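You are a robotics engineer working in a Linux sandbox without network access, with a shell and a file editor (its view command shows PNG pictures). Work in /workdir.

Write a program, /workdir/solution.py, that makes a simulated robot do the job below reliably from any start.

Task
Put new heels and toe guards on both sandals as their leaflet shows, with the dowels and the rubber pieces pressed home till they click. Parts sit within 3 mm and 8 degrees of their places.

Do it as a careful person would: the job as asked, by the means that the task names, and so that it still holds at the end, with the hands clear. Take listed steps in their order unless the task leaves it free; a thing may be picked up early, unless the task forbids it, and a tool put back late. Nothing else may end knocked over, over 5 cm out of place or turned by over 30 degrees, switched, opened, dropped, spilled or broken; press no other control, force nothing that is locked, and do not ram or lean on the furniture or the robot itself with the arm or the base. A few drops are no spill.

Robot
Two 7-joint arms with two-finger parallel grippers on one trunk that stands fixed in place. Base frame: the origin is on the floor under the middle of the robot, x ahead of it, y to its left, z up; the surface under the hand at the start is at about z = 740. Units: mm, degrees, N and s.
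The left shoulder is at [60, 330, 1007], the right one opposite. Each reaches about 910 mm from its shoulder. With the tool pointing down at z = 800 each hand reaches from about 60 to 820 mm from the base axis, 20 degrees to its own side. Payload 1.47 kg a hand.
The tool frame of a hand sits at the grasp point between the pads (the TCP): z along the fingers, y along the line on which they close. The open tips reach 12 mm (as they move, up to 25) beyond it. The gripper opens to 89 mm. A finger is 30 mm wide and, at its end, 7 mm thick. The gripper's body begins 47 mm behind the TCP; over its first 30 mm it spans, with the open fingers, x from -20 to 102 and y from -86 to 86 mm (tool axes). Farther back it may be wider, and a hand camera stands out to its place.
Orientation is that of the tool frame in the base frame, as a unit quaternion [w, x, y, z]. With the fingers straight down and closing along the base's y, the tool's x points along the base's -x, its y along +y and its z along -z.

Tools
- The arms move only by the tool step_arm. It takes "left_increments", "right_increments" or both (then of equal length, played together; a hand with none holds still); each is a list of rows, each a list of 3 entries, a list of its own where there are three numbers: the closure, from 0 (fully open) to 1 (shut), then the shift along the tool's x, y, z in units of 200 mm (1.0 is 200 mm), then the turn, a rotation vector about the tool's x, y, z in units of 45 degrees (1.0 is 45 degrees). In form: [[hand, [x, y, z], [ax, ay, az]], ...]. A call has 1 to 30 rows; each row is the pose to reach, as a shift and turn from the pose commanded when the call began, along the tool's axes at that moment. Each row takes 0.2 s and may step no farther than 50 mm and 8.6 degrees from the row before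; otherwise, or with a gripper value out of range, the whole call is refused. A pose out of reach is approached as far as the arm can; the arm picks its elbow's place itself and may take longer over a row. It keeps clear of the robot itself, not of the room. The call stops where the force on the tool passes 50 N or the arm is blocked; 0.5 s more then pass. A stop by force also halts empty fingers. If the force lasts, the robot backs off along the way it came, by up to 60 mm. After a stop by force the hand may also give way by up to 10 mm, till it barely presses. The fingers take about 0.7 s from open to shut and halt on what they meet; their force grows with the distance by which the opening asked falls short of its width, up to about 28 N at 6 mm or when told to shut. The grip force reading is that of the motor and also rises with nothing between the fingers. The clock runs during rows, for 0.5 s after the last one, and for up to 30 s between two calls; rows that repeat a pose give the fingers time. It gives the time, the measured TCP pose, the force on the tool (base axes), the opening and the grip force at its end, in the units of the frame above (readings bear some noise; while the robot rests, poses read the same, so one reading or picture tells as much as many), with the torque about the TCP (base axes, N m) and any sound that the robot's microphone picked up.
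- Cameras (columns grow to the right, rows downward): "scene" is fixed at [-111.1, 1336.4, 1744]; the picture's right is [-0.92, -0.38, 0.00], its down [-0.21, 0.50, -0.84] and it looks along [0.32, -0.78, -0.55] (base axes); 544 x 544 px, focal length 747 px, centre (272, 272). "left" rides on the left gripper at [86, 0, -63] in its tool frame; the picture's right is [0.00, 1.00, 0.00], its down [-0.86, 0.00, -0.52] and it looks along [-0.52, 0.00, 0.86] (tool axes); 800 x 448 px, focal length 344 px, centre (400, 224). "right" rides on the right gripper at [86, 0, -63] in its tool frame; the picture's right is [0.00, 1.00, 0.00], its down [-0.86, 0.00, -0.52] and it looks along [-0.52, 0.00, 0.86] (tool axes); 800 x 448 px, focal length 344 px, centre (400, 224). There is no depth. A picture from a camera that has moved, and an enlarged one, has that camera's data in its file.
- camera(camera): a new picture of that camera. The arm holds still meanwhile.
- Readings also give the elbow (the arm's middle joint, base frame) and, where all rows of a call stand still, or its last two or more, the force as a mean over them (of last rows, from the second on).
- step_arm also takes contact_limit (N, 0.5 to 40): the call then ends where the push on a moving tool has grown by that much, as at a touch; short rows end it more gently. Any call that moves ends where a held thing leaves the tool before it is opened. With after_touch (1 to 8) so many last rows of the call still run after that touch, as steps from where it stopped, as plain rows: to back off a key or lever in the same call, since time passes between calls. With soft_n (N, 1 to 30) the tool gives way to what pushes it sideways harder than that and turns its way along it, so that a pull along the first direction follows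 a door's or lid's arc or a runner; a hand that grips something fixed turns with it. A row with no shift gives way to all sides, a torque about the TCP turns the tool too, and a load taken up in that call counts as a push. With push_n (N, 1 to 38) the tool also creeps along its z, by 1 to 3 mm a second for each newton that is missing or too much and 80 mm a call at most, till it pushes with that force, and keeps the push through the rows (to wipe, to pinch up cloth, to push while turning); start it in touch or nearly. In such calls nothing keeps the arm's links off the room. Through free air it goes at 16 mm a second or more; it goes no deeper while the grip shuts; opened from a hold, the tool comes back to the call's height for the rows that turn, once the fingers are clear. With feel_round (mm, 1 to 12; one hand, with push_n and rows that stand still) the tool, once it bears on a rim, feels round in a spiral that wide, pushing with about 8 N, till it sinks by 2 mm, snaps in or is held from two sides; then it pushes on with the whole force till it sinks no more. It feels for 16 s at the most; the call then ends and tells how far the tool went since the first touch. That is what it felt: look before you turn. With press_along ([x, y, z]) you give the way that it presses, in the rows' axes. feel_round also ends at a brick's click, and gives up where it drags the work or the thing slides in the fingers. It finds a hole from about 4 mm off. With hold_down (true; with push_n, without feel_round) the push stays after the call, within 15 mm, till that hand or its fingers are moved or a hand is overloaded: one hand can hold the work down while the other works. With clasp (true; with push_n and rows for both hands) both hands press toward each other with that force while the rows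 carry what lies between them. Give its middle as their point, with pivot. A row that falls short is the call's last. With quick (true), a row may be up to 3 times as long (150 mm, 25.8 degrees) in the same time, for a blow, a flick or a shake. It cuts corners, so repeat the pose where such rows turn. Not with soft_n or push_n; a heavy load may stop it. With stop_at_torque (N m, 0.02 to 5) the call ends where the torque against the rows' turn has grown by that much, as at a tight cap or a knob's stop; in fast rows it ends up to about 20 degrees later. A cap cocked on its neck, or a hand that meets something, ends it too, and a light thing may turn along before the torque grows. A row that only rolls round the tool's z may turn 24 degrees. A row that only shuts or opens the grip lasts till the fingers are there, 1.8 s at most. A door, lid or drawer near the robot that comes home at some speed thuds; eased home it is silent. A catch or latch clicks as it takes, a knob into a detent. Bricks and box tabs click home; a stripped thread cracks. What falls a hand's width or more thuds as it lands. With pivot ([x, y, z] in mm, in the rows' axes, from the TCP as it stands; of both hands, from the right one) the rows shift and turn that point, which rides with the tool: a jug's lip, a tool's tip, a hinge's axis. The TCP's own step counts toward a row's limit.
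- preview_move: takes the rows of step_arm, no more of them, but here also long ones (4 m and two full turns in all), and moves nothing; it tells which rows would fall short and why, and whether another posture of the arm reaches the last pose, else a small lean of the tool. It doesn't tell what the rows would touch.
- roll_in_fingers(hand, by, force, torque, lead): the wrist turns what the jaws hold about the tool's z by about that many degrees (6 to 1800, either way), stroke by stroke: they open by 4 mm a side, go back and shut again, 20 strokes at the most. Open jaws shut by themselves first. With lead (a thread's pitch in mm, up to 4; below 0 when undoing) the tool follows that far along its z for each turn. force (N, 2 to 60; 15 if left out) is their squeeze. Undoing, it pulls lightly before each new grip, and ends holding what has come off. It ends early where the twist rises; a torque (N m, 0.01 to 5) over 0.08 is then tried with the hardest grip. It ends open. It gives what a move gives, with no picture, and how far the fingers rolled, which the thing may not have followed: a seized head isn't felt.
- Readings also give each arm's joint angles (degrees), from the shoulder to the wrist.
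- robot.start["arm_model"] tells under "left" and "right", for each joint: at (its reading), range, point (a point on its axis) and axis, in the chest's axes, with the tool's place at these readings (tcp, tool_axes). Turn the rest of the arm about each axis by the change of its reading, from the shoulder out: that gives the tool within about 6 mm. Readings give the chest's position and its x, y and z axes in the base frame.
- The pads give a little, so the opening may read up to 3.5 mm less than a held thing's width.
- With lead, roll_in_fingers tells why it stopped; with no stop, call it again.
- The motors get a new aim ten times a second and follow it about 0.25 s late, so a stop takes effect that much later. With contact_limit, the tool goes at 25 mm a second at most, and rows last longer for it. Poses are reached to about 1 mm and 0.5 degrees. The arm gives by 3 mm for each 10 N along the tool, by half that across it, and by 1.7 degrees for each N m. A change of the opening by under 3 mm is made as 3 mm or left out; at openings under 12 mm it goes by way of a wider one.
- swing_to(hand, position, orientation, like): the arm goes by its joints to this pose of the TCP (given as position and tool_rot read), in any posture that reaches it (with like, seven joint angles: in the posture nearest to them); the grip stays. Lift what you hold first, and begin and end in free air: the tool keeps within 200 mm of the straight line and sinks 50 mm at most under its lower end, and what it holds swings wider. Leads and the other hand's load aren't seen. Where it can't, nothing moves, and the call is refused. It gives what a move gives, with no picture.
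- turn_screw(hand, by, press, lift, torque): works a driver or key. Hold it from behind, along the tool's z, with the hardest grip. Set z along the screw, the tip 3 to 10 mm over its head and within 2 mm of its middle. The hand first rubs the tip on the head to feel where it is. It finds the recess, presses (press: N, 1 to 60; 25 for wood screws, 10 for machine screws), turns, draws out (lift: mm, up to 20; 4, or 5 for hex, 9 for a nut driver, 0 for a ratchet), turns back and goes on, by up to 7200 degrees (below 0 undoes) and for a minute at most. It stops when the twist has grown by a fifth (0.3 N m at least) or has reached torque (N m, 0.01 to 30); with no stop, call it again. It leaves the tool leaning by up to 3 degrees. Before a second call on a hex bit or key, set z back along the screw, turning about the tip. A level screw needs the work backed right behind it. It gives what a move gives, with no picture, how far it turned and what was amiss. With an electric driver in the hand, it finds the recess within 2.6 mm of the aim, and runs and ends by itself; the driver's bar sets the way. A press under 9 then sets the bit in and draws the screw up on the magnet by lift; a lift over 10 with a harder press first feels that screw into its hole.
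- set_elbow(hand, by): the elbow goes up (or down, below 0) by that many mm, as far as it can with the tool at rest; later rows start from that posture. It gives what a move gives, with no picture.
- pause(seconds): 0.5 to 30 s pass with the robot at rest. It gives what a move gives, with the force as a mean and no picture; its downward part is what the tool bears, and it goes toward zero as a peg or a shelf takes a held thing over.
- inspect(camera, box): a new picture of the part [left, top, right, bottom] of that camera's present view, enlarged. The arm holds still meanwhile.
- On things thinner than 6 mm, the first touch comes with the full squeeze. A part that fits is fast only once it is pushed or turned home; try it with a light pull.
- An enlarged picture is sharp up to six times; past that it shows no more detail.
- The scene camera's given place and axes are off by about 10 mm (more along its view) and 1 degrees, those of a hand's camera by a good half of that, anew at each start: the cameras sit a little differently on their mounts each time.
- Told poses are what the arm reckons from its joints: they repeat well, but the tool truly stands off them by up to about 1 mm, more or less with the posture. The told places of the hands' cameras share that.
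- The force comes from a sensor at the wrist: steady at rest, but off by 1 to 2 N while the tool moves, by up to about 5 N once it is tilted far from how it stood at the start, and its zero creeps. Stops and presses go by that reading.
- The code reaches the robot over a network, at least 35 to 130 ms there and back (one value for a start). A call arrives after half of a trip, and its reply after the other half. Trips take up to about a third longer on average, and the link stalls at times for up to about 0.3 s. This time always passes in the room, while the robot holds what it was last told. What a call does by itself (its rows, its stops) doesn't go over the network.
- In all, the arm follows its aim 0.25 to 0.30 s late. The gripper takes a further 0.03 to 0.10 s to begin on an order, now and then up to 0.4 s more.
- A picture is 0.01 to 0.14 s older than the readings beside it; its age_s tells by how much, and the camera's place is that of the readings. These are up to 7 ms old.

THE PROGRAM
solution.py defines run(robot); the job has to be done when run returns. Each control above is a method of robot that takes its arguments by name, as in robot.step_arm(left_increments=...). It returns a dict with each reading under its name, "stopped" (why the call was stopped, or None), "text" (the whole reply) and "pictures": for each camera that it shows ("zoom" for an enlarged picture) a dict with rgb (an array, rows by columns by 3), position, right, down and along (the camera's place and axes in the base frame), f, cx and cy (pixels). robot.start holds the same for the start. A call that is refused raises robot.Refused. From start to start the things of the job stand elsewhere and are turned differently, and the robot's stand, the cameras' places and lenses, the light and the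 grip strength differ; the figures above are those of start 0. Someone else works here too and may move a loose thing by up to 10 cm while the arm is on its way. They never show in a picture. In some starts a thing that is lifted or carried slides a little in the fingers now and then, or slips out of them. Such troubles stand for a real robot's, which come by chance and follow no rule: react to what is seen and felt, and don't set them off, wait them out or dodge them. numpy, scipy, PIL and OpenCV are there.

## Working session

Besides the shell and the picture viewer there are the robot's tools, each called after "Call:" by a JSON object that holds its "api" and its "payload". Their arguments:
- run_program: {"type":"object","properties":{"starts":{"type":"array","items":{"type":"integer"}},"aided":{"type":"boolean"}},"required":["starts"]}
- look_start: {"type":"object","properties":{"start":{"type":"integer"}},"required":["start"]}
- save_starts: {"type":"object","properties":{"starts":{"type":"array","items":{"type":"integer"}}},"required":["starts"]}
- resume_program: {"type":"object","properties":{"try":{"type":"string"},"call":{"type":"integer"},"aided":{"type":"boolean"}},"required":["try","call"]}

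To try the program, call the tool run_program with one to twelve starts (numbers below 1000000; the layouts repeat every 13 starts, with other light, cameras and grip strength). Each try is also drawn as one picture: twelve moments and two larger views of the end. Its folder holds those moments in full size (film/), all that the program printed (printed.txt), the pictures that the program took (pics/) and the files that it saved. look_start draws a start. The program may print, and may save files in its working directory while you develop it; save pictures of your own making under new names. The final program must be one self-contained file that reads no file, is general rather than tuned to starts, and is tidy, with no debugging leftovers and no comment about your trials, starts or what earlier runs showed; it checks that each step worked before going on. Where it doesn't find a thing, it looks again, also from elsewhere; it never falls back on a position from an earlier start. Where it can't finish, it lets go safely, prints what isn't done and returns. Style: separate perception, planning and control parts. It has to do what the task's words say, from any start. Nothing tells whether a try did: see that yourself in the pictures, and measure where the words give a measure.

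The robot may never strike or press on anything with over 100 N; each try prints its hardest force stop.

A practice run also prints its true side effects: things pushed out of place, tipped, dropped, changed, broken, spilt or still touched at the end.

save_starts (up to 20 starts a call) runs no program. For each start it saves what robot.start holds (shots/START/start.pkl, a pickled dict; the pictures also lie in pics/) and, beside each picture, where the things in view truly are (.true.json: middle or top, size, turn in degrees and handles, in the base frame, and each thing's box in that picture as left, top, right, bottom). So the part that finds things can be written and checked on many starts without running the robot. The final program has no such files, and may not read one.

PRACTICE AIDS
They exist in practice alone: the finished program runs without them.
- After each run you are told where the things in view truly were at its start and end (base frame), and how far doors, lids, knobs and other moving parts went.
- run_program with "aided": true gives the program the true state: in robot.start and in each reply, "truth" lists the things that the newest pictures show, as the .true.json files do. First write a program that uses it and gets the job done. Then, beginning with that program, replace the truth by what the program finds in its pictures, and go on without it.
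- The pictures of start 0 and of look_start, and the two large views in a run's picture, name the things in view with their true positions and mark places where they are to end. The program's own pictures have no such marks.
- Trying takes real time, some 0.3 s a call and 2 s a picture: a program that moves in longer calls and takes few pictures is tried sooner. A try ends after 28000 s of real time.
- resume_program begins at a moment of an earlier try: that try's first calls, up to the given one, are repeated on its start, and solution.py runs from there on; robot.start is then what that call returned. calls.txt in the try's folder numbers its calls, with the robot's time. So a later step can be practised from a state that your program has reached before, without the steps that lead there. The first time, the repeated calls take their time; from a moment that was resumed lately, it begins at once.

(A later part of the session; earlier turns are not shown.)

```bash
cd /workdir && cat src/c_planning.py
```

```text
# =============================================================================
# Planning
# =============================================================================

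TRAVEL_HEIGHT = 200.0
CARRYING_HEIGHT = 150.0
SWING_HEIGHT = 280.0
MEETING = (400.0, 0.0, 255.0)  # where, and how high over the table, one hand gives a part to the other
STANDBY_Y = 230.0
PARTING = 60.0
STEEPEST = 37.0  # how far a hand may lean when it takes or leaves a part
ROUGH = 6.0  # a plan that costs more is only good for laying a part elsewhere

Grasp = namedtuple("Grasp", "held width cost")
Plan = namedtuple("Plan", "arm held width opening target cost")
Handover = namedtuple("Handover", "giving taking plan")
Drag = namedtuple("Drag", "arm tool thing way force cost")


def tool_pose(position, yaw, pitch=0.0):
    """Fingers down; at yaw 0 the camera is on the robot's side. Pitch leans the hand toward its camera."""
    return shift(*position) @ turn(z=yaw) @ DOWN @ turn(y=-pitch)


def looking_down(position, yaw):
    """The tool's pose with its camera at the position, looking straight down."""
    return tool_pose(position, yaw, -CAMERA_TILT) @ shift(*-place_of(MOUNT))


def yaw_and_lean(tool):
    """The tool's orientation as a turn about the vertical and then a lean, which turns along with it."""
    lean = swing([0, 0, -1], tool[:3, 2])
    yaw = yaw_of(inverse(turn(*lean)) @ tool @ DOWN)
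    return yaw, carry(turn(z=-yaw), lean)


def heading(tool):
    return yaw_and_lean(tool)[0]


def lean_of(tool):
    return 180.0 - tilt_of(tool)


def poses_agree(a, b, distance, angle):
    difference = inverse(a) @ b
    return np.linalg.norm(place_of(difference)) < distance and np.linalg.norm(rotation_vector(difference)) < angle


def raised_to(pose, z):
    return placed_at(pose, (*pose[:2, 3], max(z, pose[2, 3])))


class Reach:
    """Which poses of the tool an arm can take, from the lengths of its links."""

    def __init__(self, model, chest):
        points, tool_z = np.array(model["point"], float), np.array(model["tool_axes"], float)[2]
        hand = model["tcp"] - points[4]
        self.shoulder = points[0] + chest
        self.length = np.linalg.norm(points[3] - points[1]) + np.linalg.norm(points[4] - points[3])
        self.hand_length = np.dot(hand, tool_z)
        self.wrist_offset = np.linalg.norm(np.cross(hand, tool_z))

    def bearing(self, tool):
        return azimuth(place_of(tool) - self.shoulder)

    def roll(self, tool):
        """How far the wrist is rolled, from 0 to 360; it cannot pass through 0."""
        return (heading(tool) - self.bearing(tool)) % 360.0

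    def turning(self, start, goal):
        return abs(self.roll(goal) - self.roll(start))

    def span(self, tool):
        """The distance from the shoulder to the wrist."""
        x, y, z = carry(inverse(tool), self.shoulder)
        return np.hypot(np.hypot(x, y) - self.wrist_offset, z + self.hand_length)

    def slack(self, tool):
        """By how many mm the arm could still stretch."""
        return self.length - self.span(tool)

    def drawn_in(self, tool, by):
        """The pose so much nearer to the shoulder, at the same height."""
        return shift(*-by * turn(z=self.bearing(tool))[:3, 0]) @ tool

    def crossing(self, tool):
        """A cost for reaching far over to the other arm's side."""
        return 0.02 * max(-np.sign(self.shoulder[1]) * tool[1, 3] - 100.0, 0.0)

    def strain(self, *tools):
        """A cost for poses near the arm's limits; infinite beyond them."""
        slack = min(self.slack(tool) for tool in tools)
        roll = min(180.0 - abs(self.roll(tool) - 180.0) for tool in tools)
        span = min(self.span(tool) for tool in tools)
        if slack < 6.0 or roll < 18.0 or span < 175.0:
            return np.inf
        return 0.08 * max(30.0 - slack, 0.0) + 0.05 * max(35.0 - roll, 0.0) + 0.02 * max(215.0 - span, 0.0)


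class Bench:
    """What is known of the things on the table."""

    def __init__(self, stand):
        self.stand = stand
        self.leaflet = None
        self.tape = None
        self.loose = []
        self.fitted = []
        self.snags = []  # poses of the tool at which taking a part has failed
        self.rack_moved = False

    @property
    def table_z(self):
        return self.stand[2, 3] - SEAT_HEIGHT

    @property
    def travel_z(self):
        return self.table_z + TRAVEL_HEIGHT

    def site(self, kind, y):
        return self.stand @ shift(kind.site[0], y, kind.site[1])

    def spare(self, kind):
        return [part for part in self.loose if part.kind is kind]

    def unfitted(self, kind):
        """How many things of this kind there must be that are not yet on the sandals."""
        return kind.number - sum(part.kind is kind for part in self.fitted)

    def misses(self, kind):
        return len(self.spare(kind)) < self.unfitted(kind)

    def is_ready(self, part):
        """Tells whether the part stands or lies the way it is to be put on."""
        return tilt_of(part.pose) < 2.0 and (part.kind is DOWEL or abs(part.pose[2, 3] - self.table_z) < 2.5)

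    def settled(self, kind, pose):
        """The part at the pose as it truly rests: level if it nearly is, and in touch with what is under it."""
        if kind is DOWEL:
            pose = turned_over(kind, pose) if tilt_of(pose) > 90.0 else pose
            pose = shift(*place_of(pose)) @ turn(z=azimuth(pose[:3, 2])) @ turn(y=tilt_of(pose))
        if not 3.0 < tilt_of(pose) < 177.0:
            pose = leaned(pose, carry(pose, kind.shape.middle), pose[:3, 2] * (0, 0, 1))
        points = carry(pose, skin(kind.shape.corners, 4.0))
        rests = [Solid(carry(self.stand, PLATE))] + [part.solid for part in self.loose]
        rises = np.hstack([self.table_z - points[:, 2]] + [solid.top_at(points) - points[:, 2] for solid in rests])
        rise = rises[rises < 4.5].max(initial=-np.inf)
        return Part(kind, shift(z=rise) @ pose if rise > -4.5 else pose)

    def forget(self, *kinds):
        """Strikes the loose things of these kinds off the list."""
        self.loose = [part for part in self.loose if all(part.kind is not kind for kind in kinds)]

    def fixed_solids(self):
        bodies = [carry(self.stand, body) for body in STAND_SOLIDS]
        bodies += [] if self.leaflet is None else [carry(self.leaflet, LEAFLET_SOLID)]
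        return [Solid(body) for body in bodies] + [part.solid for part in self.fitted]

    def solids(self, but=None):
        return self.fixed_solids() + [part.solid for part in self.loose if part is not but]

    def table_points(self, spacing):
        points = grid(np.arange(-200, 321, spacing), np.arange(-280, 401, spacing), -SEAT_HEIGHT)
        return carry(self.stand, points.reshape(-1, 3))

    def tiles(self):
        """Where the middle of a fallen part may be, give or take 20 mm: on the table or on top of a thing."""
        points = self.table_points(40.0)
        tops = np.max([solid.top_at(points) for solid in self.solids()], axis=0)
        high = (tops > self.table_z + 30.0) & (tops < self.table_z + 130.0)
        return np.vstack([points, np.c_[points[high, :2], tops[high]]]) + (0.0, 0.0, 14.0)

    def clearance(self, tool, opening, solids):
        """How near the hand comes to anything; it comes straight down, so nothing is nearer on its way."""
        points = carry(tool, hand_points(round(opening)))
        return -1.0 if points[:, 2].min() < self.table_z else min(solid.distance(points) for solid in solids)

    def is_beyond_tape(self, point):
        return self.tape is not None and carry(inverse(self.stand), point)[1] > self.tape

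    def trespass(self, tool, opening):
        """A cost for reaching low over the tape, where someone else's things stand."""
        if self.tape is None:
            return 0.0
        _, y, z = carry(inverse(self.stand) @ tool, hand_points(round(opening))).T
        depth = np.minimum(y - self.tape - 20.0, 15.0 - z).max()
        return np.inf if depth > 40.0 else 0.12 * max(depth, 0.0)


def finger_pose(point, yaw, pitch, width):
    """The tool's pose with the fingers' lower edge over the point and their lowest corner at its height."""
    aside = min(abs(pitch), 20.0) / 2
    rise = (FINGER_HALF_WIDTH - aside) * np.sin(np.radians(abs(pitch)))
    return shift(z=rise) @ tool_pose(point, yaw, pitch) @ shift(-aside * np.sign(pitch), 0, -finger_reach(width))


def pinches(kind):
    """Where two fingers hold a flat part without turning it: (the middle between them, yaw, width, cost)."""
    outline = kind.shape.corners[:, :2]
    size = np.ptp(outline, axis=0)
    for yaw in (90, 270):
        yield (kind.shape.middle[0], 0.0), yaw, size[0], 0.0
    for yaw in () if kind is GUARD else (0, 180):
        yield (3.0, 0.0), yaw, size[1], 1.5
    for yaw in range(0, 360, 5):
        closing = turn(z=yaw)[:2, 1]
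        first, second = outline[(outline @ closing).argmin()], outline[(outline @ closing).argmax()]
        skew = angle_between(np.r_[second - first, 0], np.r_[closing, 0])
        if skew < 13.0 and (kind is GUARD or 20 < yaw % 90 < 70) and abs(closing[1]) > 0.3:
            yield (first + second) / 2, yaw, np.dot(second - first, closing), ROUGH + 0.15 * skew


def grasps_of(kind):
    """The ways to take a part from its upper side, the best first; each has the part's pose in the tool's axes."""
    grasps = []
    if kind is DOWEL:
        for yaw, aside in product(range(0, 360, 15), (-4.0, 4.0)):
            tool = finger_pose((0, 0, kind.grip), yaw, 0.0, 10.0) @ shift(-aside)
            grasps.append(Grasp(inverse(tool), 10.0, 0.5 * (aside > 0)))
    else:
        stances = [(pitch, 0.0) for pitch in range(-35, 36, 5)] + [(0, -7.0), (0, 7.0)]
        for (middle, yaw, width, cost), (pitch, aside) in product(pinches(kind), stances):
            tool = finger_pose((*middle, kind.grip), yaw, pitch, width) @ shift(aside)
            grasps.append(Grasp(inverse(tool), width, cost + 0.1 * abs(pitch) + 0.15 * abs(aside)))
    return sorted(grasps, key=lambda grasp: grasp.cost)


def clamps(kind):
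    """Every way for two fingers to hold a part: (a pose between them with its y from one to the other, width, cost)."""
    if kind is DOWEL:
        across = [(shift(z=DOWEL_LENGTH / 2 + along) @ turn(z=yaw), 10.0, 0.1 * abs(15 - abs(along)))
                  for along, yaw in product((-15, 15, -8, 8, 0), range(0, 360, 15))]
        return across + [(shift(z=DOWEL_LENGTH / 2) @ turn(x=side), DOWEL_LENGTH, 2.0) for side in (90, -90)]
    by_rim = [(shift(*middle, kind.height / 2) @ turn(z=yaw), width, min(cost, 3.0))
              for middle, yaw, width, cost in pinches(kind)]
    return by_rim + [(shift(*kind.shape.middle) @ turn(x=side), kind.height, 0.0) for side in (90, -90)]


def grasps_from_above(part):
    """The ways to take a part however it lies, the best first."""
    surface = carry(part.pose, skin(part.kind.shape.corners, 2.0))
    floor = surface[:, 2].min() + (0.7 if part.kind is DOWEL else 1.5)
    grasps = []
    for clamp, width, cost in clamps(part.kind):
        closing, middle = (part.pose @ clamp)[:3, 1], place_of(part.pose @ clamp)
        slant = 90.0 - angle_between(closing, (0, 0, 1))
        if abs(slant) >= STEEPEST:
            continue
        upright = shift(*middle) @ turn(z=azimuth(closing) - 90.0) @ turn(x=slant) @ DOWN
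        across = (surface - middle) @ closing
        contacts = [surface[side * across > (side * across).max() - 0.04 * width] for side in (1, -1)]
        tips = np.vstack([box(*bounds) for play in (0, 9) for bounds in finger_boxes(width + play)])
        for pitch, aside in product(range(-35, 36, 7), (0.0, -7.0, 7.0, -14.0, 14.0)):
            tool = upright @ turn(y=-pitch) @ shift(aside, 0, -finger_reach(width))
            touched = [carry(inverse(tool), points) for points in contacts]
            nearest = max(points[np.abs(points[:, 0]) < 13.0, 2].min(initial=np.inf) for points in touched)
            bite = finger_reach(width) - nearest
            deepest = min(7.0, (carry(tool, tips)[:, 2].min() - floor) / -tool[2, 2])
            for depth in np.arange(deepest, np.clip(4.3 - bite, deepest - 20.0, deepest), -2.0):
                awkward = 0.1 * abs(pitch) + 0.08 * abs(slant) + 0.15 * abs(aside)
                shallow = 0.4 * max(6.5 - bite - depth, 0.0) + 0.15 * (7.0 - depth)
                grasps.append(Grasp(inverse(tool @ shift(z=depth)) @ part.pose, width, cost + awkward + shallow))
    return sorted(grasps, key=lambda grasp: grasp.cost)


def way_in(tool):
    """The direction, as near to upward as can be, from which the fingers come without brushing the part."""
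    up = np.array([0.0, 0.0, 1.0]) - tool[2, 1] * tool[:3, 1]
    return up / np.linalg.norm(up)


def crowding(clearance):
    return np.inf if clearance < 2.5 else 0.3 * max(9.0 - clearance, 0.0)


def pick_options(bench, arms, part, grasp, solids):
    """A plan, still without a target, for each arm that can take the part with this grasp."""
    tool = part.pose @ inverse(grasp.held)
    strains = [arm.reach.strain(tool, raised_to(tool, bench.travel_z))
               + 0.02 * max(arm.sign * (bench.stand[1, 3] - part.middle[1]) - 90.0, 0.0) for arm in arms]
    if min(strains) == np.inf or bench.clearance(tool, grasp.width, solids) < 0.6:
        return []
    options = [(np.inf, None)]
    for play in (16, 9):
        opening = min(grasp.width + play, FULL_OPENING)
        if bench.clearance(tool, opening, solids) >= 0.6:
            room = min(bench.clearance(shift(*height * way_in(tool)) @ tool, opening, solids) for height in (3.0, 30.0))
            options.append((crowding(room) + bench.trespass(tool, opening) + 0.2 * (16 - play), opening))
    cost, opening = min(options, key=lambda option: option[0])
    cost += 3.0 * sum(poses_agree(tool, snag, 12.0, 25.0) for snag in bench.snags)
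    return [Plan(arm, grasp.held, grasp.width, opening, None, grasp.cost + cost + strain)
            for arm, strain in zip(arms, strains) if cost + strain < np.inf]


def placing_cost(bench, plan, target, solids):
    tool = target @ inverse(plan.held)
    strain = plan.arm.reach.strain(tool, raised_to(tool, bench.travel_z))
    if strain == np.inf or bench.clearance(shift(z=6.0) @ tool, plan.width + 8, solids) < 2.5:
        return np.inf
    return strain


def plan_placing(bench, plan, kind, site, solids):
    """The plan with the pose at the site as its target; a dowel may be turned about its axis for it."""
    targets = [site]
    if kind is DOWEL:
        facing = heading(site @ inverse(plan.held)) - yaw_of(site)
        targets = [site @ turn(z=yaw - facing) for yaw in (90, 270)]
    costs = [plan.cost + placing_cost(bench, plan, target, solids) for target in targets]
    return plan._replace(target=targets[int(np.argmin(costs))], cost=min(costs))


def plan_transfer(bench, arms, part, site, limit=ROUGH):
    """The best plan to bring the part to the site in one grasp; None if there is none that costs under the limit."""
< truncated lines 318-322 >
...         plan = plan_placing(bench, plan, part.kind, site, solids) if plan.cost < limit else plan
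            if plan.cost < limit:
                best, limit = plan, plan.cost - 0.01
    return best


def upright_hold(kind, held):
    """The part's pose in the tool's axes if the hand can set it down right side up like that; else None."""
    for pose in same_poses(kind, held):
        if lean_of(inverse(pose)) < STEEPEST:
            return pose
    return None


def plan_rescue(bench, arms, part, look_ahead=True):
    """The best plan to pick up a part that lies badly, so that it can be set right; None if there is none."""
    solids = bench.solids(but=part)
    best, limit = None, np.inf
    for grasp in grasps_from_above(part):
        detour = 3.0 * (upright_hold(part.kind, grasp.held) is None)
        for plan in pick_options(bench, arms, part, grasp, solids) if grasp.cost + detour < limit else ():
            cost = plan.cost + detour
            if cost < limit and detour and look_ahead and not plan_handover(arms, plan, part.kind):
                cost += 5.0  # it can only be laid elsewhere as it hangs
            if cost < limit:
                best, limit = plan._replace(cost=cost), cost - 0.3
    return best


@lru_cache(maxsize=None)
def fingertip_poses():
    """Poses of the shut hand, the upright ones first, with the middle of its lowest face or edge at the origin."""
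    end = at_height(rectangle(-FINGER_HALF_WIDTH, FINGER_HALF_WIDTH, -7, 7), finger_reach(0))
    leans = [(0.0, 0.0)] + [lean for angle in (12.0, 24.0, 36.0, 48.0) for lean in circle(angle, count=12)]
    poses = [turn(*lean) @ turn(z=yaw) @ DOWN for lean, yaw in product(leans, range(0, 360, 15))]
    return [shift(*-np.average(carry(pose, end), 0, np.exp(-carry(pose, end)[:, 2]))) @ pose for pose in poses]


def touch_from_above(tool, solid):
    """The pose, straight over or under this one, in which the shut fingers touch the solid."""
    points = hand_points(0)
    tips = carry(tool, points[points[:, 2] > finger_reach(0) - 12.0])
    return shift(z=(solid.top_at(tips) - tips[:, 2]).max(initial=-1000.0)) @ tool


def pinning_poses(thing):
    """The poses in which the finger tips press on a thing near its middle and well within its rim."""
    solid, ticks = thing.solid, np.arange(-26.0, 26.5)
    spots = grid(ticks, ticks, 0.0).reshape(-1, 3) + thing.middle
    spots = spots[np.all([solid.top_at(spots + step) > -np.inf for step in at_height(circle(4.3, count=8), 0)], axis=0)]
    spots = sorted(thinned(spots, 18.0), key=lambda spot: np.linalg.norm(spot - thing.middle))
    return [touch_from_above(shift(*spot) @ pose, solid) for pose in fingertip_poses() for spot in spots]


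def rolling_poses(dowel, direction):
    """The poses in which the finger tips stand close behind a lying dowel, square to the way it is to roll."""
    solid, poses = dowel.solid, []
    for pose, along, back in product(fingertip_poses(), (0.0, -9.0, 9.0), (8.0, 11.0, 15.0)):
        if abs(np.dot(pose[:3, 0], direction)) < 0.3:
            tool = shift(*dowel.middle + along * dowel.pose[:3, 2] - back * direction) @ shift(z=-1.5) @ pose
            poses += [tool] if touch_from_above(tool, solid)[2, 3] < tool[2, 3] - 1.0 else []
    return poses


def strokes(bench, arms, thing):
    """Yields the ways for finger tips to move a thing: (direction, downward force, arms and poses that get at it)."""
    def within_reach(tools):
        return [(arm, tool) for tool in tools if bench.clearance(tool, 0, solids) > 2.0
                for arm in arms if arm.reach.strain(tool, raised_to(tool, bench.travel_z)) < 1.0]

    solids = bench.solids(but=thing)
    pinning = within_reach(pinning_poses(thing))
    for angle in range(0, 360, 30):
        direction = turn(z=azimuth(thing.pose[:3, 2 if thing.kind is DOWEL else 0]) + angle)[:3, 0]
        if thing.kind is not DOWEL or angle % 180 == 0:
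            yield direction, 6.0, pinning
        elif 45 < angle % 180 < 135:
            yield direction, 0.0, within_reach(rolling_poses(thing, direction))


def drags_of(bench, arms, thing, longest):
    """Yields the drags by which a thing can be moved without its meeting another."""
    def is_free(arm, tool, way):
        stages = [shift(*share * way) @ tool for share in (1.0, 0.67, 0.33)]
        return (not any(poses_agree(tool, snag, 8.0, 20.0) for snag in bench.snags)
                and arm.reach.strain(stages[0]) < 1.0 and all(bench.clearance(at, 0, solids) > 2.0 for at in stages))

    solids = bench.solids(but=thing)
    barriers = [Solid(carry(bench.stand, body)) for body in POSTS + [PLATE]]
    barriers += [other.solid for other in bench.loose if other is not thing]
    surface = carry(thing.pose, skin(thing.kind.shape.corners, 4.0))
    margins = [min(barrier.distance(surface), 1.0) - 1.5 for barrier in barriers]
    for direction, force, touches in strokes(bench, arms, thing):
        for length in np.arange(12.0, longest + 1.0, 12.0):
            way = length * direction
            if any(barrier.distance(surface + way) < margin for barrier, margin in zip(barriers, margins)):
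                break
            touches = list(dropwhile(lambda touch: not is_free(*touch, way), touches))
            for arm, tool in touches[:1]:
                yield Drag(arm, tool, thing, way, force, 0.04 * length + 0.03 * lean_of(tool))


def plan_drag(bench, arms, part):
    """How finger tips move a part, or else the dowels' block beside it, so that a hand can take it; or None."""
    racks = [] if bench.rack_moved else [rack for rack in bench.spare(RACK) if gap(rack.pose, part.pose) < 130.0]
    for thing, longest in [(part, 72.0)] + [(rack, 24.0) for rack in racks]:
        options = []
        for drag in drags_of(bench, arms, thing, longest):
            if thing is part or np.dot(drag.way, thing.middle - part.middle) > 0:
                after, moved = copy(bench), Part(thing.kind, shift(*drag.way) @ thing.pose)
                after.loose = [moved if other is thing else other for other in bench.loose]
                plan = plan_rescue(after, arms, moved if thing is part else part, look_ahead=False)
                options += [drag._replace(cost=drag.cost + plan.cost)] if plan else []
        if options:
            return min(options, key=lambda drag: drag.cost)
    return None


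def plan_recovery(bench, arms, part):
    """The plan to pick up a part that lies badly, or a drag that has to come first; None if there is neither."""
    plan = plan_rescue(bench, arms, part)
    return plan if plan and plan.cost < 16.0 else plan_drag(bench, arms, part) or plan


def plan_laying(bench, arms, plan, kind, site):
    """The pose on a free spot beside the stand in which to leave the part that the plan holds.

    It goes right side up, and where it can be taken well, if that can be done; or else as it hangs.
    """
    def effort(spot):
        return gap(spot, plan.arm.aim) + 0.3 * abs(plan.arm.reach.roll(spot @ lie @ inverse(plan.held)) - 180.0)

    def is_handy(spot):
        return held is None or plan_transfer(bench, arms, Part(kind, spot), site, ROUGH - 1.0) is not None

    solids = bench.solids()
    held = upright_hold(kind, plan.held)
    lie = placed_at(DOWN @ plan.held, (0, 0, 0)) if held is None else inverse(held) @ plan.held
    lie = shift(z=-carry(lie, kind.shape.corners)[:, 2].min()) @ lie
    surface = carry(lie, skin(kind.shape.corners, 8.0))
    spots = [bench.stand @ shift(x, side * y, -SEAT_HEIGHT) @ turn(z=yaw)
             for x in range(-130, 171, 25) for y in (185, 205, 165) for side in (1, -1) for yaw in (0, 180, 90, 270)]
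    for choosy, spot in product((True, False), sorted(spots, key=effort)):
        if (min(solid.distance(carry(spot, surface)) for solid in solids) > (15.0 if choosy else 6.0)
                and placing_cost(bench, plan, spot @ lie, solids) < 1.0 and (not choosy or is_handy(spot))):
            return spot @ lie
    raise Trouble("there is no free spot for the %s" % kind.name)


def standby_pose(arm, tool):
    """Where a hand waits, fingers down, before and after it leans over to meet the other."""
    return tool_pose((tool[0, 3], STANDBY_Y * arm.sign, tool[2, 3] + 20.0), heading(tool))


def meeting_cost(arm, tool):
    standby = standby_pose(arm, tool)
    roll = abs(arm.reach.roll(standby) - 180.0 - 65.0 * arm.sign * (lean_of(tool) / 90.0) ** 2)
    if lean_of(tool) > 100.0 or roll > 150.0 or arm.reach.slack(tool) < 20.0 or arm.reach.span(tool) < 220.0:
        return np.inf
    return arm.reach.strain(standby) + 0.03 * lean_of(tool) + 0.02 * max(roll - 80.0, 0.0)


@lru_cache(maxsize=64)
def swept_hand(width, opening):
    """Points on the hand as it holds something, and as it comes or goes with its fingers open."""
    on_its_way = [hand_points(round(opening)) - (0, 0, back) for back in (0, 12, 30, PARTING)]
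    return np.vstack([hand_points(round(width))] + on_its_way)


def plan_handover(arms, plan, kind):
    """How the other hand takes over, by its upper side, the part that the plan holds; None if it cannot."""
    giver, taker = sorted(arms, key=lambda arm: arm is not plan.arm)
    giving_hand = KDTree(swept_hand(plan.width, plan.width + 14))
    meeting = shift(*MEETING) @ shift(z=TABLE_Z)
    best, limit = None, np.inf
    for grasp, held in product(grasps_of(kind), same_poses(kind, plan.held)):
        taking, opening = held @ inverse(grasp.held), min(grasp.width + 18, FULL_OPENING)
        if grasp.cost + 1.5 > limit or tilt_of(taking) < 60.0:
            continue
        for spacing in (40, 1):  # a few of the points mostly tell already that there is no room
            points = carry(taking, swept_hand(grasp.width, opening)[::spacing])
            room = giving_hand.query(points, distance_upper_bound=12.0)[0].min()
            if room <= 5.0:
                break
        if room <= 5.0:
            continue
        facing = turn(*swing(taking[:3, 2] - (0, 0, 1), (0, giver.sign, 0))) @ shift(*-carry(held, kind.shape.middle))
        for angle in range(0, 360, 15):
            giving = meeting @ turn(y=angle) @ facing
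            strain = meeting_cost(giver, giving) + meeting_cost(taker, giving @ taking)
            cost = grasp.cost + crowding(room - 2.0) + 0.3 * strain
            if cost < limit:
                best = Handover(giving, giving @ taking, Plan(taker, grasp.held, grasp.width, opening, None, cost))
                limit = cost
    return best


def hidden_share(points, eye, solids):
    return np.any([solid.hides(eye, points) for solid in solids], axis=0).mean()


def look_pose(bench, plan, part):
    """A pose over the grasp that is well clear of everything and from which the part shows."""
    solids = bench.solids(but=part)
    tool = part.pose @ inverse(plan.held)
    rim = carry(part.pose, part.kind.shape.corners)
    rim = rim[rim[:, 2] > part.middle[2]]
    for back, height in product((0, 40, 80), range(70, 180, 15)):
        pose = shift(z=height) @ tool @ shift(-back)
        eye = place_of(pose @ plan.arm.mount)
        if (hidden_share(rim, eye, solids) < 0.2
                and plan.arm.reach.strain(pose) < np.inf
                and min(bench.clearance(placed_at(tool, place), plan.opening, solids)
                        for place in (place_of(pose), (*tool[:2, 3], pose[2, 3]))) > 12.0):
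            return pose
    return raised_to(tool, bench.travel_z)


def plan_press(bench, arms, point, opening):
    """The arm and pose with which the finger tips best press down on the point; parted tips stand side by side."""
    solids = bench.solids()
    yaws = (90, 270) if opening else (0, 90, 180, 270)
    options = []
    for arm, yaw, pitch in product(arms, yaws, (0, 10, -10, 20, -20, 30, -30)):
        tool = tool_pose(point, yaw, pitch) @ shift(-FINGER_HALF_WIDTH * np.sign(pitch), 0, -finger_reach(opening))
        turning = arm.reach.turning(arm.aim, tool)
        cost = arm.reach.strain(tool, raised_to(tool, bench.travel_z)) + 0.1 * abs(pitch) + 0.002 * turning
        options.append((cost + 0.5 * arms.index(arm), arm, tool))
    for cost, arm, tool in sorted(options, key=lambda option: option[0]):
        if cost < np.inf and bench.clearance(shift(z=6.0) @ tool, opening, solids) > 2.5:
            return arm, tool
    raise Trouble("no hand can press there")


def plan_view(bench, arms, point):
    """The arm and pose with which a camera best looks straight down from the point; None if none can."""
    solids = bench.solids()
    options = []
    for arm, yaw in product(arms, (0, 90, 180, 270)):
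        tool = looking_down(point, yaw)
        turning = arm.reach.turning(arm.aim, tool)
        cost = arm.reach.strain(tool) + arm.reach.crossing(tool) + 0.002 * turning + 0.5 * arms.index(arm)
        if cost < np.inf and bench.clearance(tool, FULL_OPENING, solids) >= 20.0:
            options.append((cost, arm, tool))
    return min(options, key=lambda option: option[0])[1:] if options else None


def plan_close_looks(bench, arms, point, offset_yaw):
    """An arm and two poses from which it sees what lies at the point, closely and from two sides; None if none does."""
    solids = bench.solids()
    rim = point + at_height(circle(18.0, count=12), 8.0)
    pairs = []
    for arm in arms:
        options = []
        for yaw, aside in product(np.arange(0, 360, 30) + offset_yaw, (0.0, 50.0)):
            tool = tool_pose(point, yaw, -5.0) @ shift(-aside)
            tool = raised_to(shift(z=120.0) @ tool, bench.table_z + 165.0)
            eye = place_of(tool @ arm.mount)
            cost = arm.reach.strain(tool) + arm.reach.crossing(tool) + 0.01 * aside
            if cost < np.inf and bench.clearance(tool, FULL_OPENING, solids) > 12.0:
                options.append((cost + 8.0 * hidden_share(rim, eye, solids), eye, tool))
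        for (cost, eye, tool), (other_cost, other_eye, other) in product(options, repeat=2):
            narrow = max(35.0 - angle_between(eye - point, other_eye - point), 0.0)
            turning = arm.reach.turning(arm.aim, tool) + arm.reach.turning(tool, other)
            pairs.append((cost + other_cost + 0.3 * narrow + 0.002 * turning + arms.index(arm), arm, (tool, other)))
    return min(pairs, key=lambda pair: pair[0])[1:] if pairs else None


def plan_rack_look(bench, arms, rack):
    """The arm and pose from which the dowels in their block show side by side."""
    solids = bench.solids()
    options = []
    for arm, side, askew in product(arms, (90, -90), (0, 20, -20)):
        yaw = yaw_of(rack.pose) + side + askew
        tool = tool_pose(rack.middle + (0, 0, 130), yaw, 10.0)
        cost = arm.reach.strain(tool) + 0.01 * abs(wrap(yaw)) + 0.02 * abs(askew) + 0.5 * arms.index(arm)
        if cost < np.inf and bench.clearance(tool, FULL_OPENING, solids) > 10.0:
            options.append((cost, arm, tool))
    if not options:
        raise Trouble("no camera gets to the dowels' block")
    return min(options, key=lambda option: option[0])[1:]
```

```bash
cd /workdir && cat src/d_control.py src/e_scout.py
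```

```text
# =============================================================================
# Control
# =============================================================================

class Arm:
    """One arm with its gripper and camera. It keeps track of the pose last commanded, its aim."""

    SIDEWAYS_GIVE = 0.3  # mm for each N

    def __init__(self, robot, side, readings):
        self.robot, self.side, self.readings = robot, side, readings
        self.sign = 1 if side == "left" else -1
        self.reach = Reach(robot.start["arm_model"][side], robot.start["chest position"])
        self.aim = self.pose
        self.closure = 1.0 - min(self.opening / FULL_OPENING, 1.0)
        self.held_width = None
        self.load = None  # the part in the fingers, with its pose in the tool's axes
        self.sounds = []
        self.mount = MOUNT
        self.stand = None
        self.idle_force = self.force

    @property
    def pose(self):
        w, x, y, z = self.readings[self.side + "_tool_rot"]
        pose = shift(*self.readings[self.side + "_position"])
        pose[:3, :3] = Rotation.from_quat([x, y, z, w]).as_matrix()
        return pose

    @property
    def force(self):
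        return np.array(self.readings[self.side + "_wrist_force"], float)

    @property
    def push(self):
        return (self.force - self.idle_force)[2]

    @property
    def opening(self):
        return float(self.readings[self.side + "_grip_width"])

    @property
    def joints(self):
        return self.readings[self.side + "_joint angles"]

    def _path(self, start, goal, step):
        """Poses on the straight way to the goal; the wrist rolls the way round that keeps it within its range."""
        (yaw0, lean0), (yaw1, lean1) = yaw_and_lean(start), yaw_and_lean(goal)
        present = 180.0 + self.sign * self.joints[6]
        rolled = present + wrap(self.reach.roll(self.aim) - present) if start is self.aim else self.reach.roll(start)
        sweep = wrap(self.reach.bearing(goal) - self.reach.bearing(start))
        roll = wrap(yaw1 - yaw0)
        if abs(roll) > 20.0 or not -20.0 < rolled + roll - sweep < 380.0:
            roll = self.reach.roll(goal) - rolled + sweep
        way, tipping = place_of(goal) - place_of(start), lean1 - lean0
        count = int(max(np.linalg.norm(way) / step, np.hypot(roll, np.linalg.norm(tipping)) / 7.0)) + 1
        return [shift(*(place_of(start) + t * way)) @ turn(z=yaw0 + t * roll) @ turn(*(lean0 + t * tipping)) @ DOWN
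                for t in np.arange(1, count + 1) / count]

    def _order(self, control, **arguments):
        """Calls on the robot and takes in its reply. Tells whether the call ran to its end."""
        try:
            reply = control(**arguments)
        except self.robot.Refused as refusal:
            self.aim = self.pose
            raise OutOfReach(refusal) from None
        self.readings.update(reply)
        self.sounds += [line for line in reply["text"].splitlines() if line.startswith("heard")]
        if self.held_width and (self.opening < 0.5 * self.held_width or "left the tool" in (reply["stopped"] or "")):
            self.ask_opening(self.held_width + 8.0)
            self.aim = self.pose
            raise Slipped(place_of(self.pose))
        return not reply["stopped"]

    def _play(self, poses, **options):
        """One call of step_arm. Tells whether it ran to its end."""
        start, back = self.aim, inverse(self.aim)
        rows = [[self.closure, (place_of(back @ pose) / 200).tolist(), (rotation_vector(back @ pose) / 45).tolist()]
                for pose in poses]
        self.aim = poses[-1]
        if self._order(self.robot.step_arm, **{self.side + "_increments": rows}, **options):
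            return True
        way = place_of(poses[-1]) - place_of(start)
        done = np.dot(place_of(self.pose) - place_of(start), way) / max(np.dot(way, way), 1e-6)
        on_line = placed_at(start, place_of(start) + done * way)
        self.aim = on_line if poses_agree(on_line, self.pose, 1.5, 1.0) else self.pose
        return False

    def raise_elbow(self):
        """Brings the elbow back up where it has wandered off to the side on the arm's ways."""
        across = turn(z=self.reach.bearing(self.aim))[:3, 1]
        for _ in range(3):
            if abs(np.dot(self.readings[self.side + "_elbow"] - self.reach.shoulder, across)) > 75.0:
                self._order(self.robot.set_elbow, hand=self.side, by=300)
                note("ELBOW", self.joints, _six(inverse(self.aim) @ self.pose))

    def swing(self, goal):
        """Goes by its joints to a pose high in free air, in its plainest posture."""
        joints = [-self.sign * self.reach.bearing(goal), 0, 0, 110, 0, 75, self.sign * (self.reach.roll(goal) - 180)]
        x, y, z, w = Rotation.from_matrix(goal[:3, :3]).as_quat().tolist()
        self._order(self.robot.swing_to, hand=self.side, position=place_of(goal).tolist(), orientation=[w, x, y, z],
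                    like=[float(angle) for angle in joints])
        note("SWING", _six(inverse(goal) @ self.pose), self.joints)
        self.aim = goal if poses_agree(goal, self.pose, 2.0, 1.5) else self.pose
        self.idle_force = self.force

    def move(self, *goals, step=40.0, rest=0, touch=None):
        """Goes straight from goal to goal and rests for so many rows. Tells whether it got to the last.

        With touch it goes only till the push has grown by so many N.
        """
        path = [pose for start, goal in zip((self.aim,) + goals, goals) for pose in self._path(start, goal, step)]
        calls = [path[k:k + 22] for k in range(0, len(path), 22)]
        calls[-1] += [path[-1]] * rest
        options = {} if touch is None else {"contact_limit": touch}
        return all(self._play(poses, **options) for poses in calls)

    def go(self, *goals, step=40.0, rest=4):
        """Goes through free air and makes sure that it has got there."""
        for _ in range(3):
            if not self.move(*goals, step=step, rest=rest) or np.linalg.norm(self.force - self.idle_force) > 6.0:
                raise Trouble("the %s hand met something on its way" % self.side)
            if not poses_agree(self.pose, goals[-1], 1.5, 1.0):
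                self._play([self.aim] * 3)
            if poses_agree(self.pose, goals[-1], 2.0, 1.5):
                self.idle_force = self.force
                return
            note("SHORT", _six(inverse(goals[-1]) @ self.pose), self.joints)
            self.aim, goals = self.pose, goals[-1:]
        raise OutOfReach("the %s hand does not get to %s" % (self.side, np.round(place_of(goals[-1]))))

    def travel(self, goal, z, rest=4):
        """Goes up to the height z, across and down to the goal; it repeats the corners so as not to cut them."""
        over, onto = raised_to(self.aim, z), raised_to(goal, z)
        slacks = [self.reach.slack(pose) for pose in [over] + self._path(over, onto, 40.0)]
        too_far = min(slacks) < min(slacks[0], slacks[-1], 25.0) - 3.0
        detour = [self.reach.drawn_in(pose, 40.0 - min(slacks)) for pose in (over, onto) if too_far]
        try:
            self.go(over, over, *detour, onto, onto, goal, rest=rest)
        except OutOfReach:
            self.aim = self.pose
            self.move(raised_to(self.aim, z), self.aloft(self.aim))
            self.swing(self.aloft(goal))
            self.go(onto, onto, goal, rest=rest)
        self.raise_elbow()

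    def aloft(self, tool):
        """A pose like the tool's that is high in free air and well within reach."""
        high = raised_to(tool, TABLE_Z + SWING_HEIGHT)
        return self.reach.drawn_in(high, max(60.0 - self.reach.slack(high), 0.0))

    def ask_opening(self, opening):
        """The fingers go to this opening with the next move."""
        self.held_width = self.load = None
        self.closure = float(np.clip(1.0 - opening / FULL_OPENING, 0.0, 1.0))

    def set_opening(self, opening):
        self.ask_opening(opening)
        self._play([self.aim])

    def grip(self, width, opening):
        """Shuts the fingers on a thing of about this width, or else opens them again."""
        self.set_opening(width - 11.0 if width > 20.0 else 0.0)  # empty fingers reach lower as they shut
        found = self.opening
        if not 0.94 * width - 4.2 < found < width + 3.0:
            self.set_opening(opening)
            raise Trouble("the fingers shut to %.1f mm, not to %.1f" % (found, width))
        self.held_width, self.closure = found, 1.0

    def let_go(self, play=10.0):
        self.set_opening(self.opening + play)

    def leave_load(self):
        """Lowers what it holds till that rests on something, and lets go."""
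        lowest = carry(self.pose @ self.load.pose, self.load.kind.shape.corners)[:, 2].min()
        self.move(shift(z=TABLE_Z - 3.0 - lowest) @ self.pose, step=5.0, touch=3.0)
        self.let_go()
        self.rise(60.0)

    def _lower(self, line, step):
        """One step down the vertical through the pose. Tells whether the arm could follow.

        The arm strays as it gives under a load; the step undoes that, but yields to a push from the side.
        """
        unforced = shift(*-self.SIDEWAYS_GIVE * (self.force - self.idle_force)[:2]) @ self.pose
        stray = 0.8 * (line[:2, 3] - unforced[:2, 3])
        twist = 0.6 * rotation_vector(line @ inverse(self.pose))
        aim = placed_at(turn(*twist) @ self.aim, place_of(self.aim) + (*stray, -step))
        return self.move(aim) and self.pose[2, 3] - aim[2, 3] < 5.0 + 1.2 * self.push

    def press(self, line, limit, depth, step=2.0):
        """Pushes down the vertical through the pose, till a click, the limit of force or that depth under it."""
        while not self.clicked and self.push < limit and self.height_over(line) > -depth:
            if not self._lower(line, step):
                return
        if self.clicked and self.push < limit:
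            self._lower(line, 2.0)

    def draw(self, line, way, force):
        """Goes the way from the pose, bearing down with that force, till it gets there or meets something."""
        count = int(np.linalg.norm(way) / 13.0) + 1
        self.sounds.clear()
        for stage in range(count):
            if force:
                self.press(shift(*way * stage / count) @ line, force, 5.0, step=1.0)
            if not self.move(shift(*way / count) @ self.aim, step=4.0, touch=9.0):
                break

    def height_over(self, pose):
        return self.pose[2, 3] - pose[2, 3]

    def ease(self, line):
        """Takes the load off, on the vertical through the pose."""
        self.move(placed_at(line, (*line[:2, 3], self.pose[2, 3] + 0.3)), step=4.0, rest=1)

    def rise(self, by):
        """Goes straight up from wherever it is, whatever it has touched."""
        self.move(shift(z=by) @ self.pose, step=12.0)
        self.idle_force = self.force

    @property
    def clicked(self):
        return any("snap" in sound or "click" in sound for sound in self.sounds)

    def look(self):
        picture = self.robot.camera(camera=self.side)["pictures"][self.side]
        return View(picture, place_of(self.pose), self.opening, self.mount)


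class Crew:
    """The two arms, which take turns over the stand."""

    def __init__(self, robot):
        readings = dict(robot.start)
        self.left, self.right = [Arm(robot, side, readings) for side in ("left", "right")]
        self.working = None

    @property
    def arms(self):
        """Both arms, the working one first."""
        return [self.right, self.left] if self.working is self.right else [self.left, self.right]

    def park(self, arm):
        rest = tool_pose((450, 500 * arm.sign, 1020), heading(arm.aim))
        if arm.reach.strain(rest) > 0:
            rest = tool_pose(place_of(rest), arm.reach.bearing(rest) + np.clip(arm.reach.roll(arm.aim), 45, 315))
        if not poses_agree(arm.aim, rest, 2.0, 2.0):
            arm.travel(rest, rest[2, 3], rest=0)

    def use(self, arm):
        """Gives this arm the room over the stand."""
        if arm is not self.working:
            self.park(self.right if arm is self.left else self.left)
            self.working = arm

    def hand_over(self, giver, handover):
        """The other hand takes the part from the giver in the air."""
        plan, taker = handover.plan, handover.plan.arm
        self.working = None
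        taker.ask_opening(plan.opening)
        for arm, tool in ((giver, handover.giving), (taker, handover.taking)):
            arm.travel(standby_pose(arm, tool), tool[2, 3], rest=0)
        taker.go(handover.taking @ shift(z=-PARTING), rest=0)
        giver.go(handover.giving @ shift(z=-PARTING), handover.giving, step=25.0)
        arrived = taker.move(handover.taking, step=5.0, touch=4.0)
        if not (arrived or poses_agree(taker.pose, handover.taking, 2.5, 3.0)):
            raise Trouble("the hands are in each other's way")
        giver.move(giver.aim)
        taker.grip(plan.width, plan.opening)
        taker.load = Part(giver.load.kind, plan.held)
        giver.let_go(14.0)
        self.straighten(giver)
        self.straighten(taker)

    def straighten(self, arm):
        """Draws a hand that has met the other one back, and turns its fingers down again."""
        arm.move(arm.aim @ shift(z=-PARTING * (abs(arm.aim[1, 3]) < 60.0)), step=15.0)
        arm.idle_force = arm.force
        arm.go(standby_pose(arm, placed_at(arm.aim, (*MEETING[:2], TABLE_Z + MEETING[2]))), rest=0)
        arm.raise_elbow()

    def disengage(self):
        """Takes the hands out of whatever they were at when a step failed."""
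        for arm in sorted(self.arms, key=lambda arm: arm.load is not None):
            if arm.load is None:
                arm.move(arm.aim, rest=2)
            if arm.aim[2, 3] < TABLE_Z + TRAVEL_HEIGHT:
                arm.rise(min(60.0, TABLE_Z + TRAVEL_HEIGHT - arm.aim[2, 3]))
            elif self.working is None and abs(arm.aim[1, 3]) < STANDBY_Y - 5.0:
                self.straighten(arm)

# =============================================================================
# Finding things
# =============================================================================

VANTAGES = list(product((-110.0, 30.0, 160.0), (-180.0, 0.0, 190.0)))  # on the stand's axes
ROUND_VIEWS = ((0, 15, 0), (0, -15, 40), (90, -10, -50), (180, 10, -30), (180, -25, 40), (270, -10, 50))


class Scout:
    """Moves the hands' cameras about and keeps the picture of the bench up to date."""

    def __init__(self, robot, crew):
        self.robot, self.crew = robot, crew
        self.bench = None
        self.close_looks = 0

    def use(self, arm):
        """Gives this arm the room, and goes by the stand as its camera has measured it."""
        self.crew.use(arm)
        if arm.stand is not None:
            self.bench.stand = arm.stand

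    def locate_stand(self):
        for arm in self.crew.arms:
            view = View(self.robot.start["pictures"][arm.side], place_of(arm.pose), arm.opening, MOUNT)
            stand = find_stand(view, TABLE_Z)
            if stand is not None:
                return stand
        return self.search_stand()

    def search_stand(self):
        for x, y in product((400, 500, 300), (0, -120, 120)):
            arm = self.crew.left if y > 0 else self.crew.right
            self.crew.use(arm)
            arm.travel(looking_down((x, y, TABLE_Z + 380), 0), TABLE_Z + SWING_HEIGHT)
            stand = find_stand(arm.look(), TABLE_Z)
            if stand is not None:
                return stand
        raise Trouble("the sandals' stand is not to be seen")

    def calibrate(self, arm):
        """Looks at the heel holes from all sides to learn where the camera sits and the stand stands."""
        self.crew.use(arm)
        for turned in (0, 15, -15):
            sightings = []
            for yaw, pitch, aside in ROUND_VIEWS:
                tool = tool_pose(place_of(self.bench.stand), (yaw + turned * (yaw > 0)) * arm.sign, pitch)
                arm.go(tool @ shift(0, aside * arm.sign, -120))
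                view = arm.look()
                sightings.append((view, find_holes(view, self.bench.stand, 35.0)))
            if sum(bool(holes) for _, holes in sightings) >= 5:
                mount, stand, misfit = calibrate(sightings, self.bench.stand)
                note("CAL", arm.side, [len(h) for _, h in sightings], _six(inverse(MOUNT) @ mount), _six(stand), misfit)
                if misfit < 0.4:
                    arm.mount, arm.stand, self.bench.stand = mount, stand, stand
                    return
            self.bench.stand = self.search_stand()
            self.crew.use(arm)
        raise Trouble("the %s camera does not show the heel holes clearly" % arm.side)

    def look_from(self, arm, tool):
        self.use(arm)
        arm.ask_opening(FULL_OPENING)
        arm.travel(tool, self.bench.travel_z)
        return arm.look()

    def on_stand(self, x, y, height):
        """The point at this height over the table, for a place given on the stand's axes."""
        return carry(self.bench.stand, (x, y, height - SEAT_HEIGHT))

    def take_stock(self, view, kinds, middle, reach):
        """Brings the list of loose things up to date for the area that reaches so far in x and y from the middle."""
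        bench = self.bench
        area = (middle[0] - reach[0], middle[0] + reach[0], middle[1] - reach[1], middle[1] + reach[1])
        for kind in kinds:
            fits = find_loose(view, kind, bench.table_z, area, bench.fixed_solids())
            beliefs = [(fit.support, Part(kind, fit.pose)) for fit in fits]
            for part in bench.spare(kind):
                if all(gap(part.pose, fit.pose) > 25 for fit in fits):
                    missed = np.all(np.abs(part.middle - middle)[:2] < reach) and view.shows(part.middle[None])[0]
                    beliefs.append((0.75 if missed else 0.85, part))
            beliefs.sort(key=lambda belief: -belief[0])
            bench.forget(kind)
            bench.loose += [part for _, part in beliefs[:bench.unfitted(kind)]]
            note("STOCK", kind.name, [(np.round(_six(f.pose)[[0, 1, 5]], 1).tolist(), round(f.support, 2)) for f in fits], len(beliefs))

    def survey_side(self, arm):
        view = self.look_from(arm, looking_down(self.on_stand(50, 180 * arm.sign, 300), 270 * arm.sign))
        self.take_stock(view, FLAT_KINDS, self.on_stand(50, 200 * arm.sign, 0), (250, 100))
        return view

    def survey_dowels(self):
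        """Finds the dowels' block, and looks which of its holes hold a dowel."""
        bench = self.bench
        bench.forget(RACK, DOWEL)
        for x, y in [(-110, 0)] + VANTAGES:
            point = self.on_stand(x, y, 280)
            if x < 0 and y == 0:
                outlook = self.crew.left, looking_down(point, 0)
            else:
                outlook = plan_view(bench, self.crew.arms, point)
            if outlook:
                self.take_stock(self.look_from(*outlook), [RACK], point, (110, 160))
            if bench.spare(RACK):
                break
        for rack in bench.spare(RACK):
            view = self.look_from(*plan_rack_look(bench, self.crew.arms, rack))
            fits = find_dowels(view, rack.pose)
            note("DOWELS", [round(f.support, 2) for f in fits])
            bench.loose += [Part(DOWEL, slot) for slot, fit in zip(slots_of(rack.pose), fits) if fit.support > 0.5]

    def get_bearings(self):
        self.bench = Bench(self.locate_stand())
        views = []
        for arm in (self.crew.right, self.crew.left):
            self.calibrate(arm)
            views.append(self.survey_side(arm))
        self.bench.leaflet = find_leaflet(views, self.bench.stand)
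        self.bench.tape = find_tape(views[1], self.bench.stand)
        note("LEAFLET", _six(self.bench.leaflet), "tape", self.bench.tape)
        self.survey_dowels()

    def look_closely(self, point):
        """Views of the point from two sides, and each time from others; none if no camera gets there."""
        self.close_looks += 1
        arm, tools = plan_close_looks(self.bench, self.crew.arms, point, 11.0 * self.close_looks) or (None, ())
        return [self.look_from(arm, tool) for tool in tools]

    def examine(self, kind, point):
        """The fit, from close by, of a part of this kind that may lie at the point and is not on the list yet."""
        bench = self.bench
        solids = bench.solids()
        views = [view.behind(solids) for view in self.look_closely(point)]
        if not views:
            return NO_FIT
        fit = fit_fallen(views, kind, point, bench.table_points(15.0))
        part = bench.settled(kind, fit.pose)
        sunk = carry(part.pose, kind.shape.corners)[:, 2].min() < bench.table_z - 3.0
        inside = min(solid.distance(part.middle[None]) for solid in solids) < 0.0
        known = any(np.linalg.norm(part.middle - other.middle) < 9.0 for other in bench.loose + bench.fitted
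                    if other.kind is kind)
        note("EXAMINE", kind.name, point, part.middle, "tilt", tilt_of(part.pose), fit.support, inside or sunk, known)
        if sunk or inside or known:
            return NO_FIT
        return Fit(part.pose, fit.support - 0.1 * bench.is_beyond_tape(part.middle))

    def leads(self, kind, start):
        """Yields the places where a part of this kind may lie, looking first round the start, then all over."""
        bench = self.bench
        points = [self.on_stand(x, y, 300) for x, y in VANTAGES]
        points.sort(key=lambda point: np.linalg.norm((point - start)[:2]))
        known = [part.middle for part in bench.loose + bench.fitted if part.kind is not RACK]
        leads = []
        followed = []
        for number, point in enumerate([np.r_[start[:2], points[0][2]]] + points):
            outlook = plan_view(bench, self.crew.arms, point)
            if outlook:
                view = self.look_from(*outlook)
                if number == 0:
                    others = [other for other in FLAT_KINDS + (RACK,) if other is not kind]
                    self.take_stock(view, others, point, (130, 130))
                for fit in spot_fallen(view.behind(bench.solids()), kind, bench.tiles(), bench.table_points(15.0)):
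                    middle = carry(fit.pose, kind.shape.middle)
                    doubt = 0.0005 * np.linalg.norm((middle - start)[:2]) + 0.1 * bench.is_beyond_tape(middle)
                    if all(view.seeming_gap(middle, other) > 10.0 for other in known):
                        leads.append((fit.support - doubt, middle))
            for _ in range(2):
                leads = [lead for lead in leads
                         if all(np.linalg.norm((lead[1] - other) * (1, 1, 0.3)) > 14.0 for other in followed)]
                promise, middle = max(leads, key=lambda lead: lead[0], default=(0.0, None))
                note("LEAD", number, promise, middle)
                if promise > max(0.55 - 0.05 * number, 0.3):
                    followed.append(middle)
                    yield middle

    def search(self, kind, start):
        """Looks for a part of this kind that is not where it should be, and adds the best find to the list."""
        bench = self.bench
        if kind is DOWEL:
            self.survey_dowels()
        best = NO_FIT
        needed = {TIP: 0.575, DOWEL: 0.55}.get(kind, 0.52)  # shadows and edges mimic a dark or a thin part more easily
        for point in self.leads(kind, start) if bench.misses(kind) else ():
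            best = max(best, self.examine(kind, point), key=lambda fit: fit.support)
            if best.support > needed + 0.08:
                break
        if best.support > needed:
            bench.loose.append(Part(kind, best.pose))

    def sight(self, view, part):
        """The part as it lies now; None if it is gone from there."""
        bench, kind = self.bench, part.kind
        view = view.behind(bench.solids(but=part))
        if bench.is_ready(part) and kind is DOWEL:
            fit, needed = fit_standing_dowel(view, part.pose, RACK.height - RACK_FLOOR, 3.0), 0.5
            fit = Fit(placed_at(part.pose, (*carry(fit.pose, (0, 0, 45))[:2], part.pose[2, 3])), fit.support)
        elif bench.is_ready(part):
            fit, needed = fit_either_way(view, kind, placed_at(part.pose, (*part.pose[:2, 3], bench.table_z))), 0.6
        else:
            level = shift(*part.middle)
            fit, needed = fit_shape(view, kind.shape, part.pose, (1.5, 1.5, 0.2, 0, 0, 2), 2.0, level), 0.4
        note("SIGHT", kind.name, _six(fit.pose), fit.support)
        return Part(kind, fit.pose) if fit.support > needed else None
```

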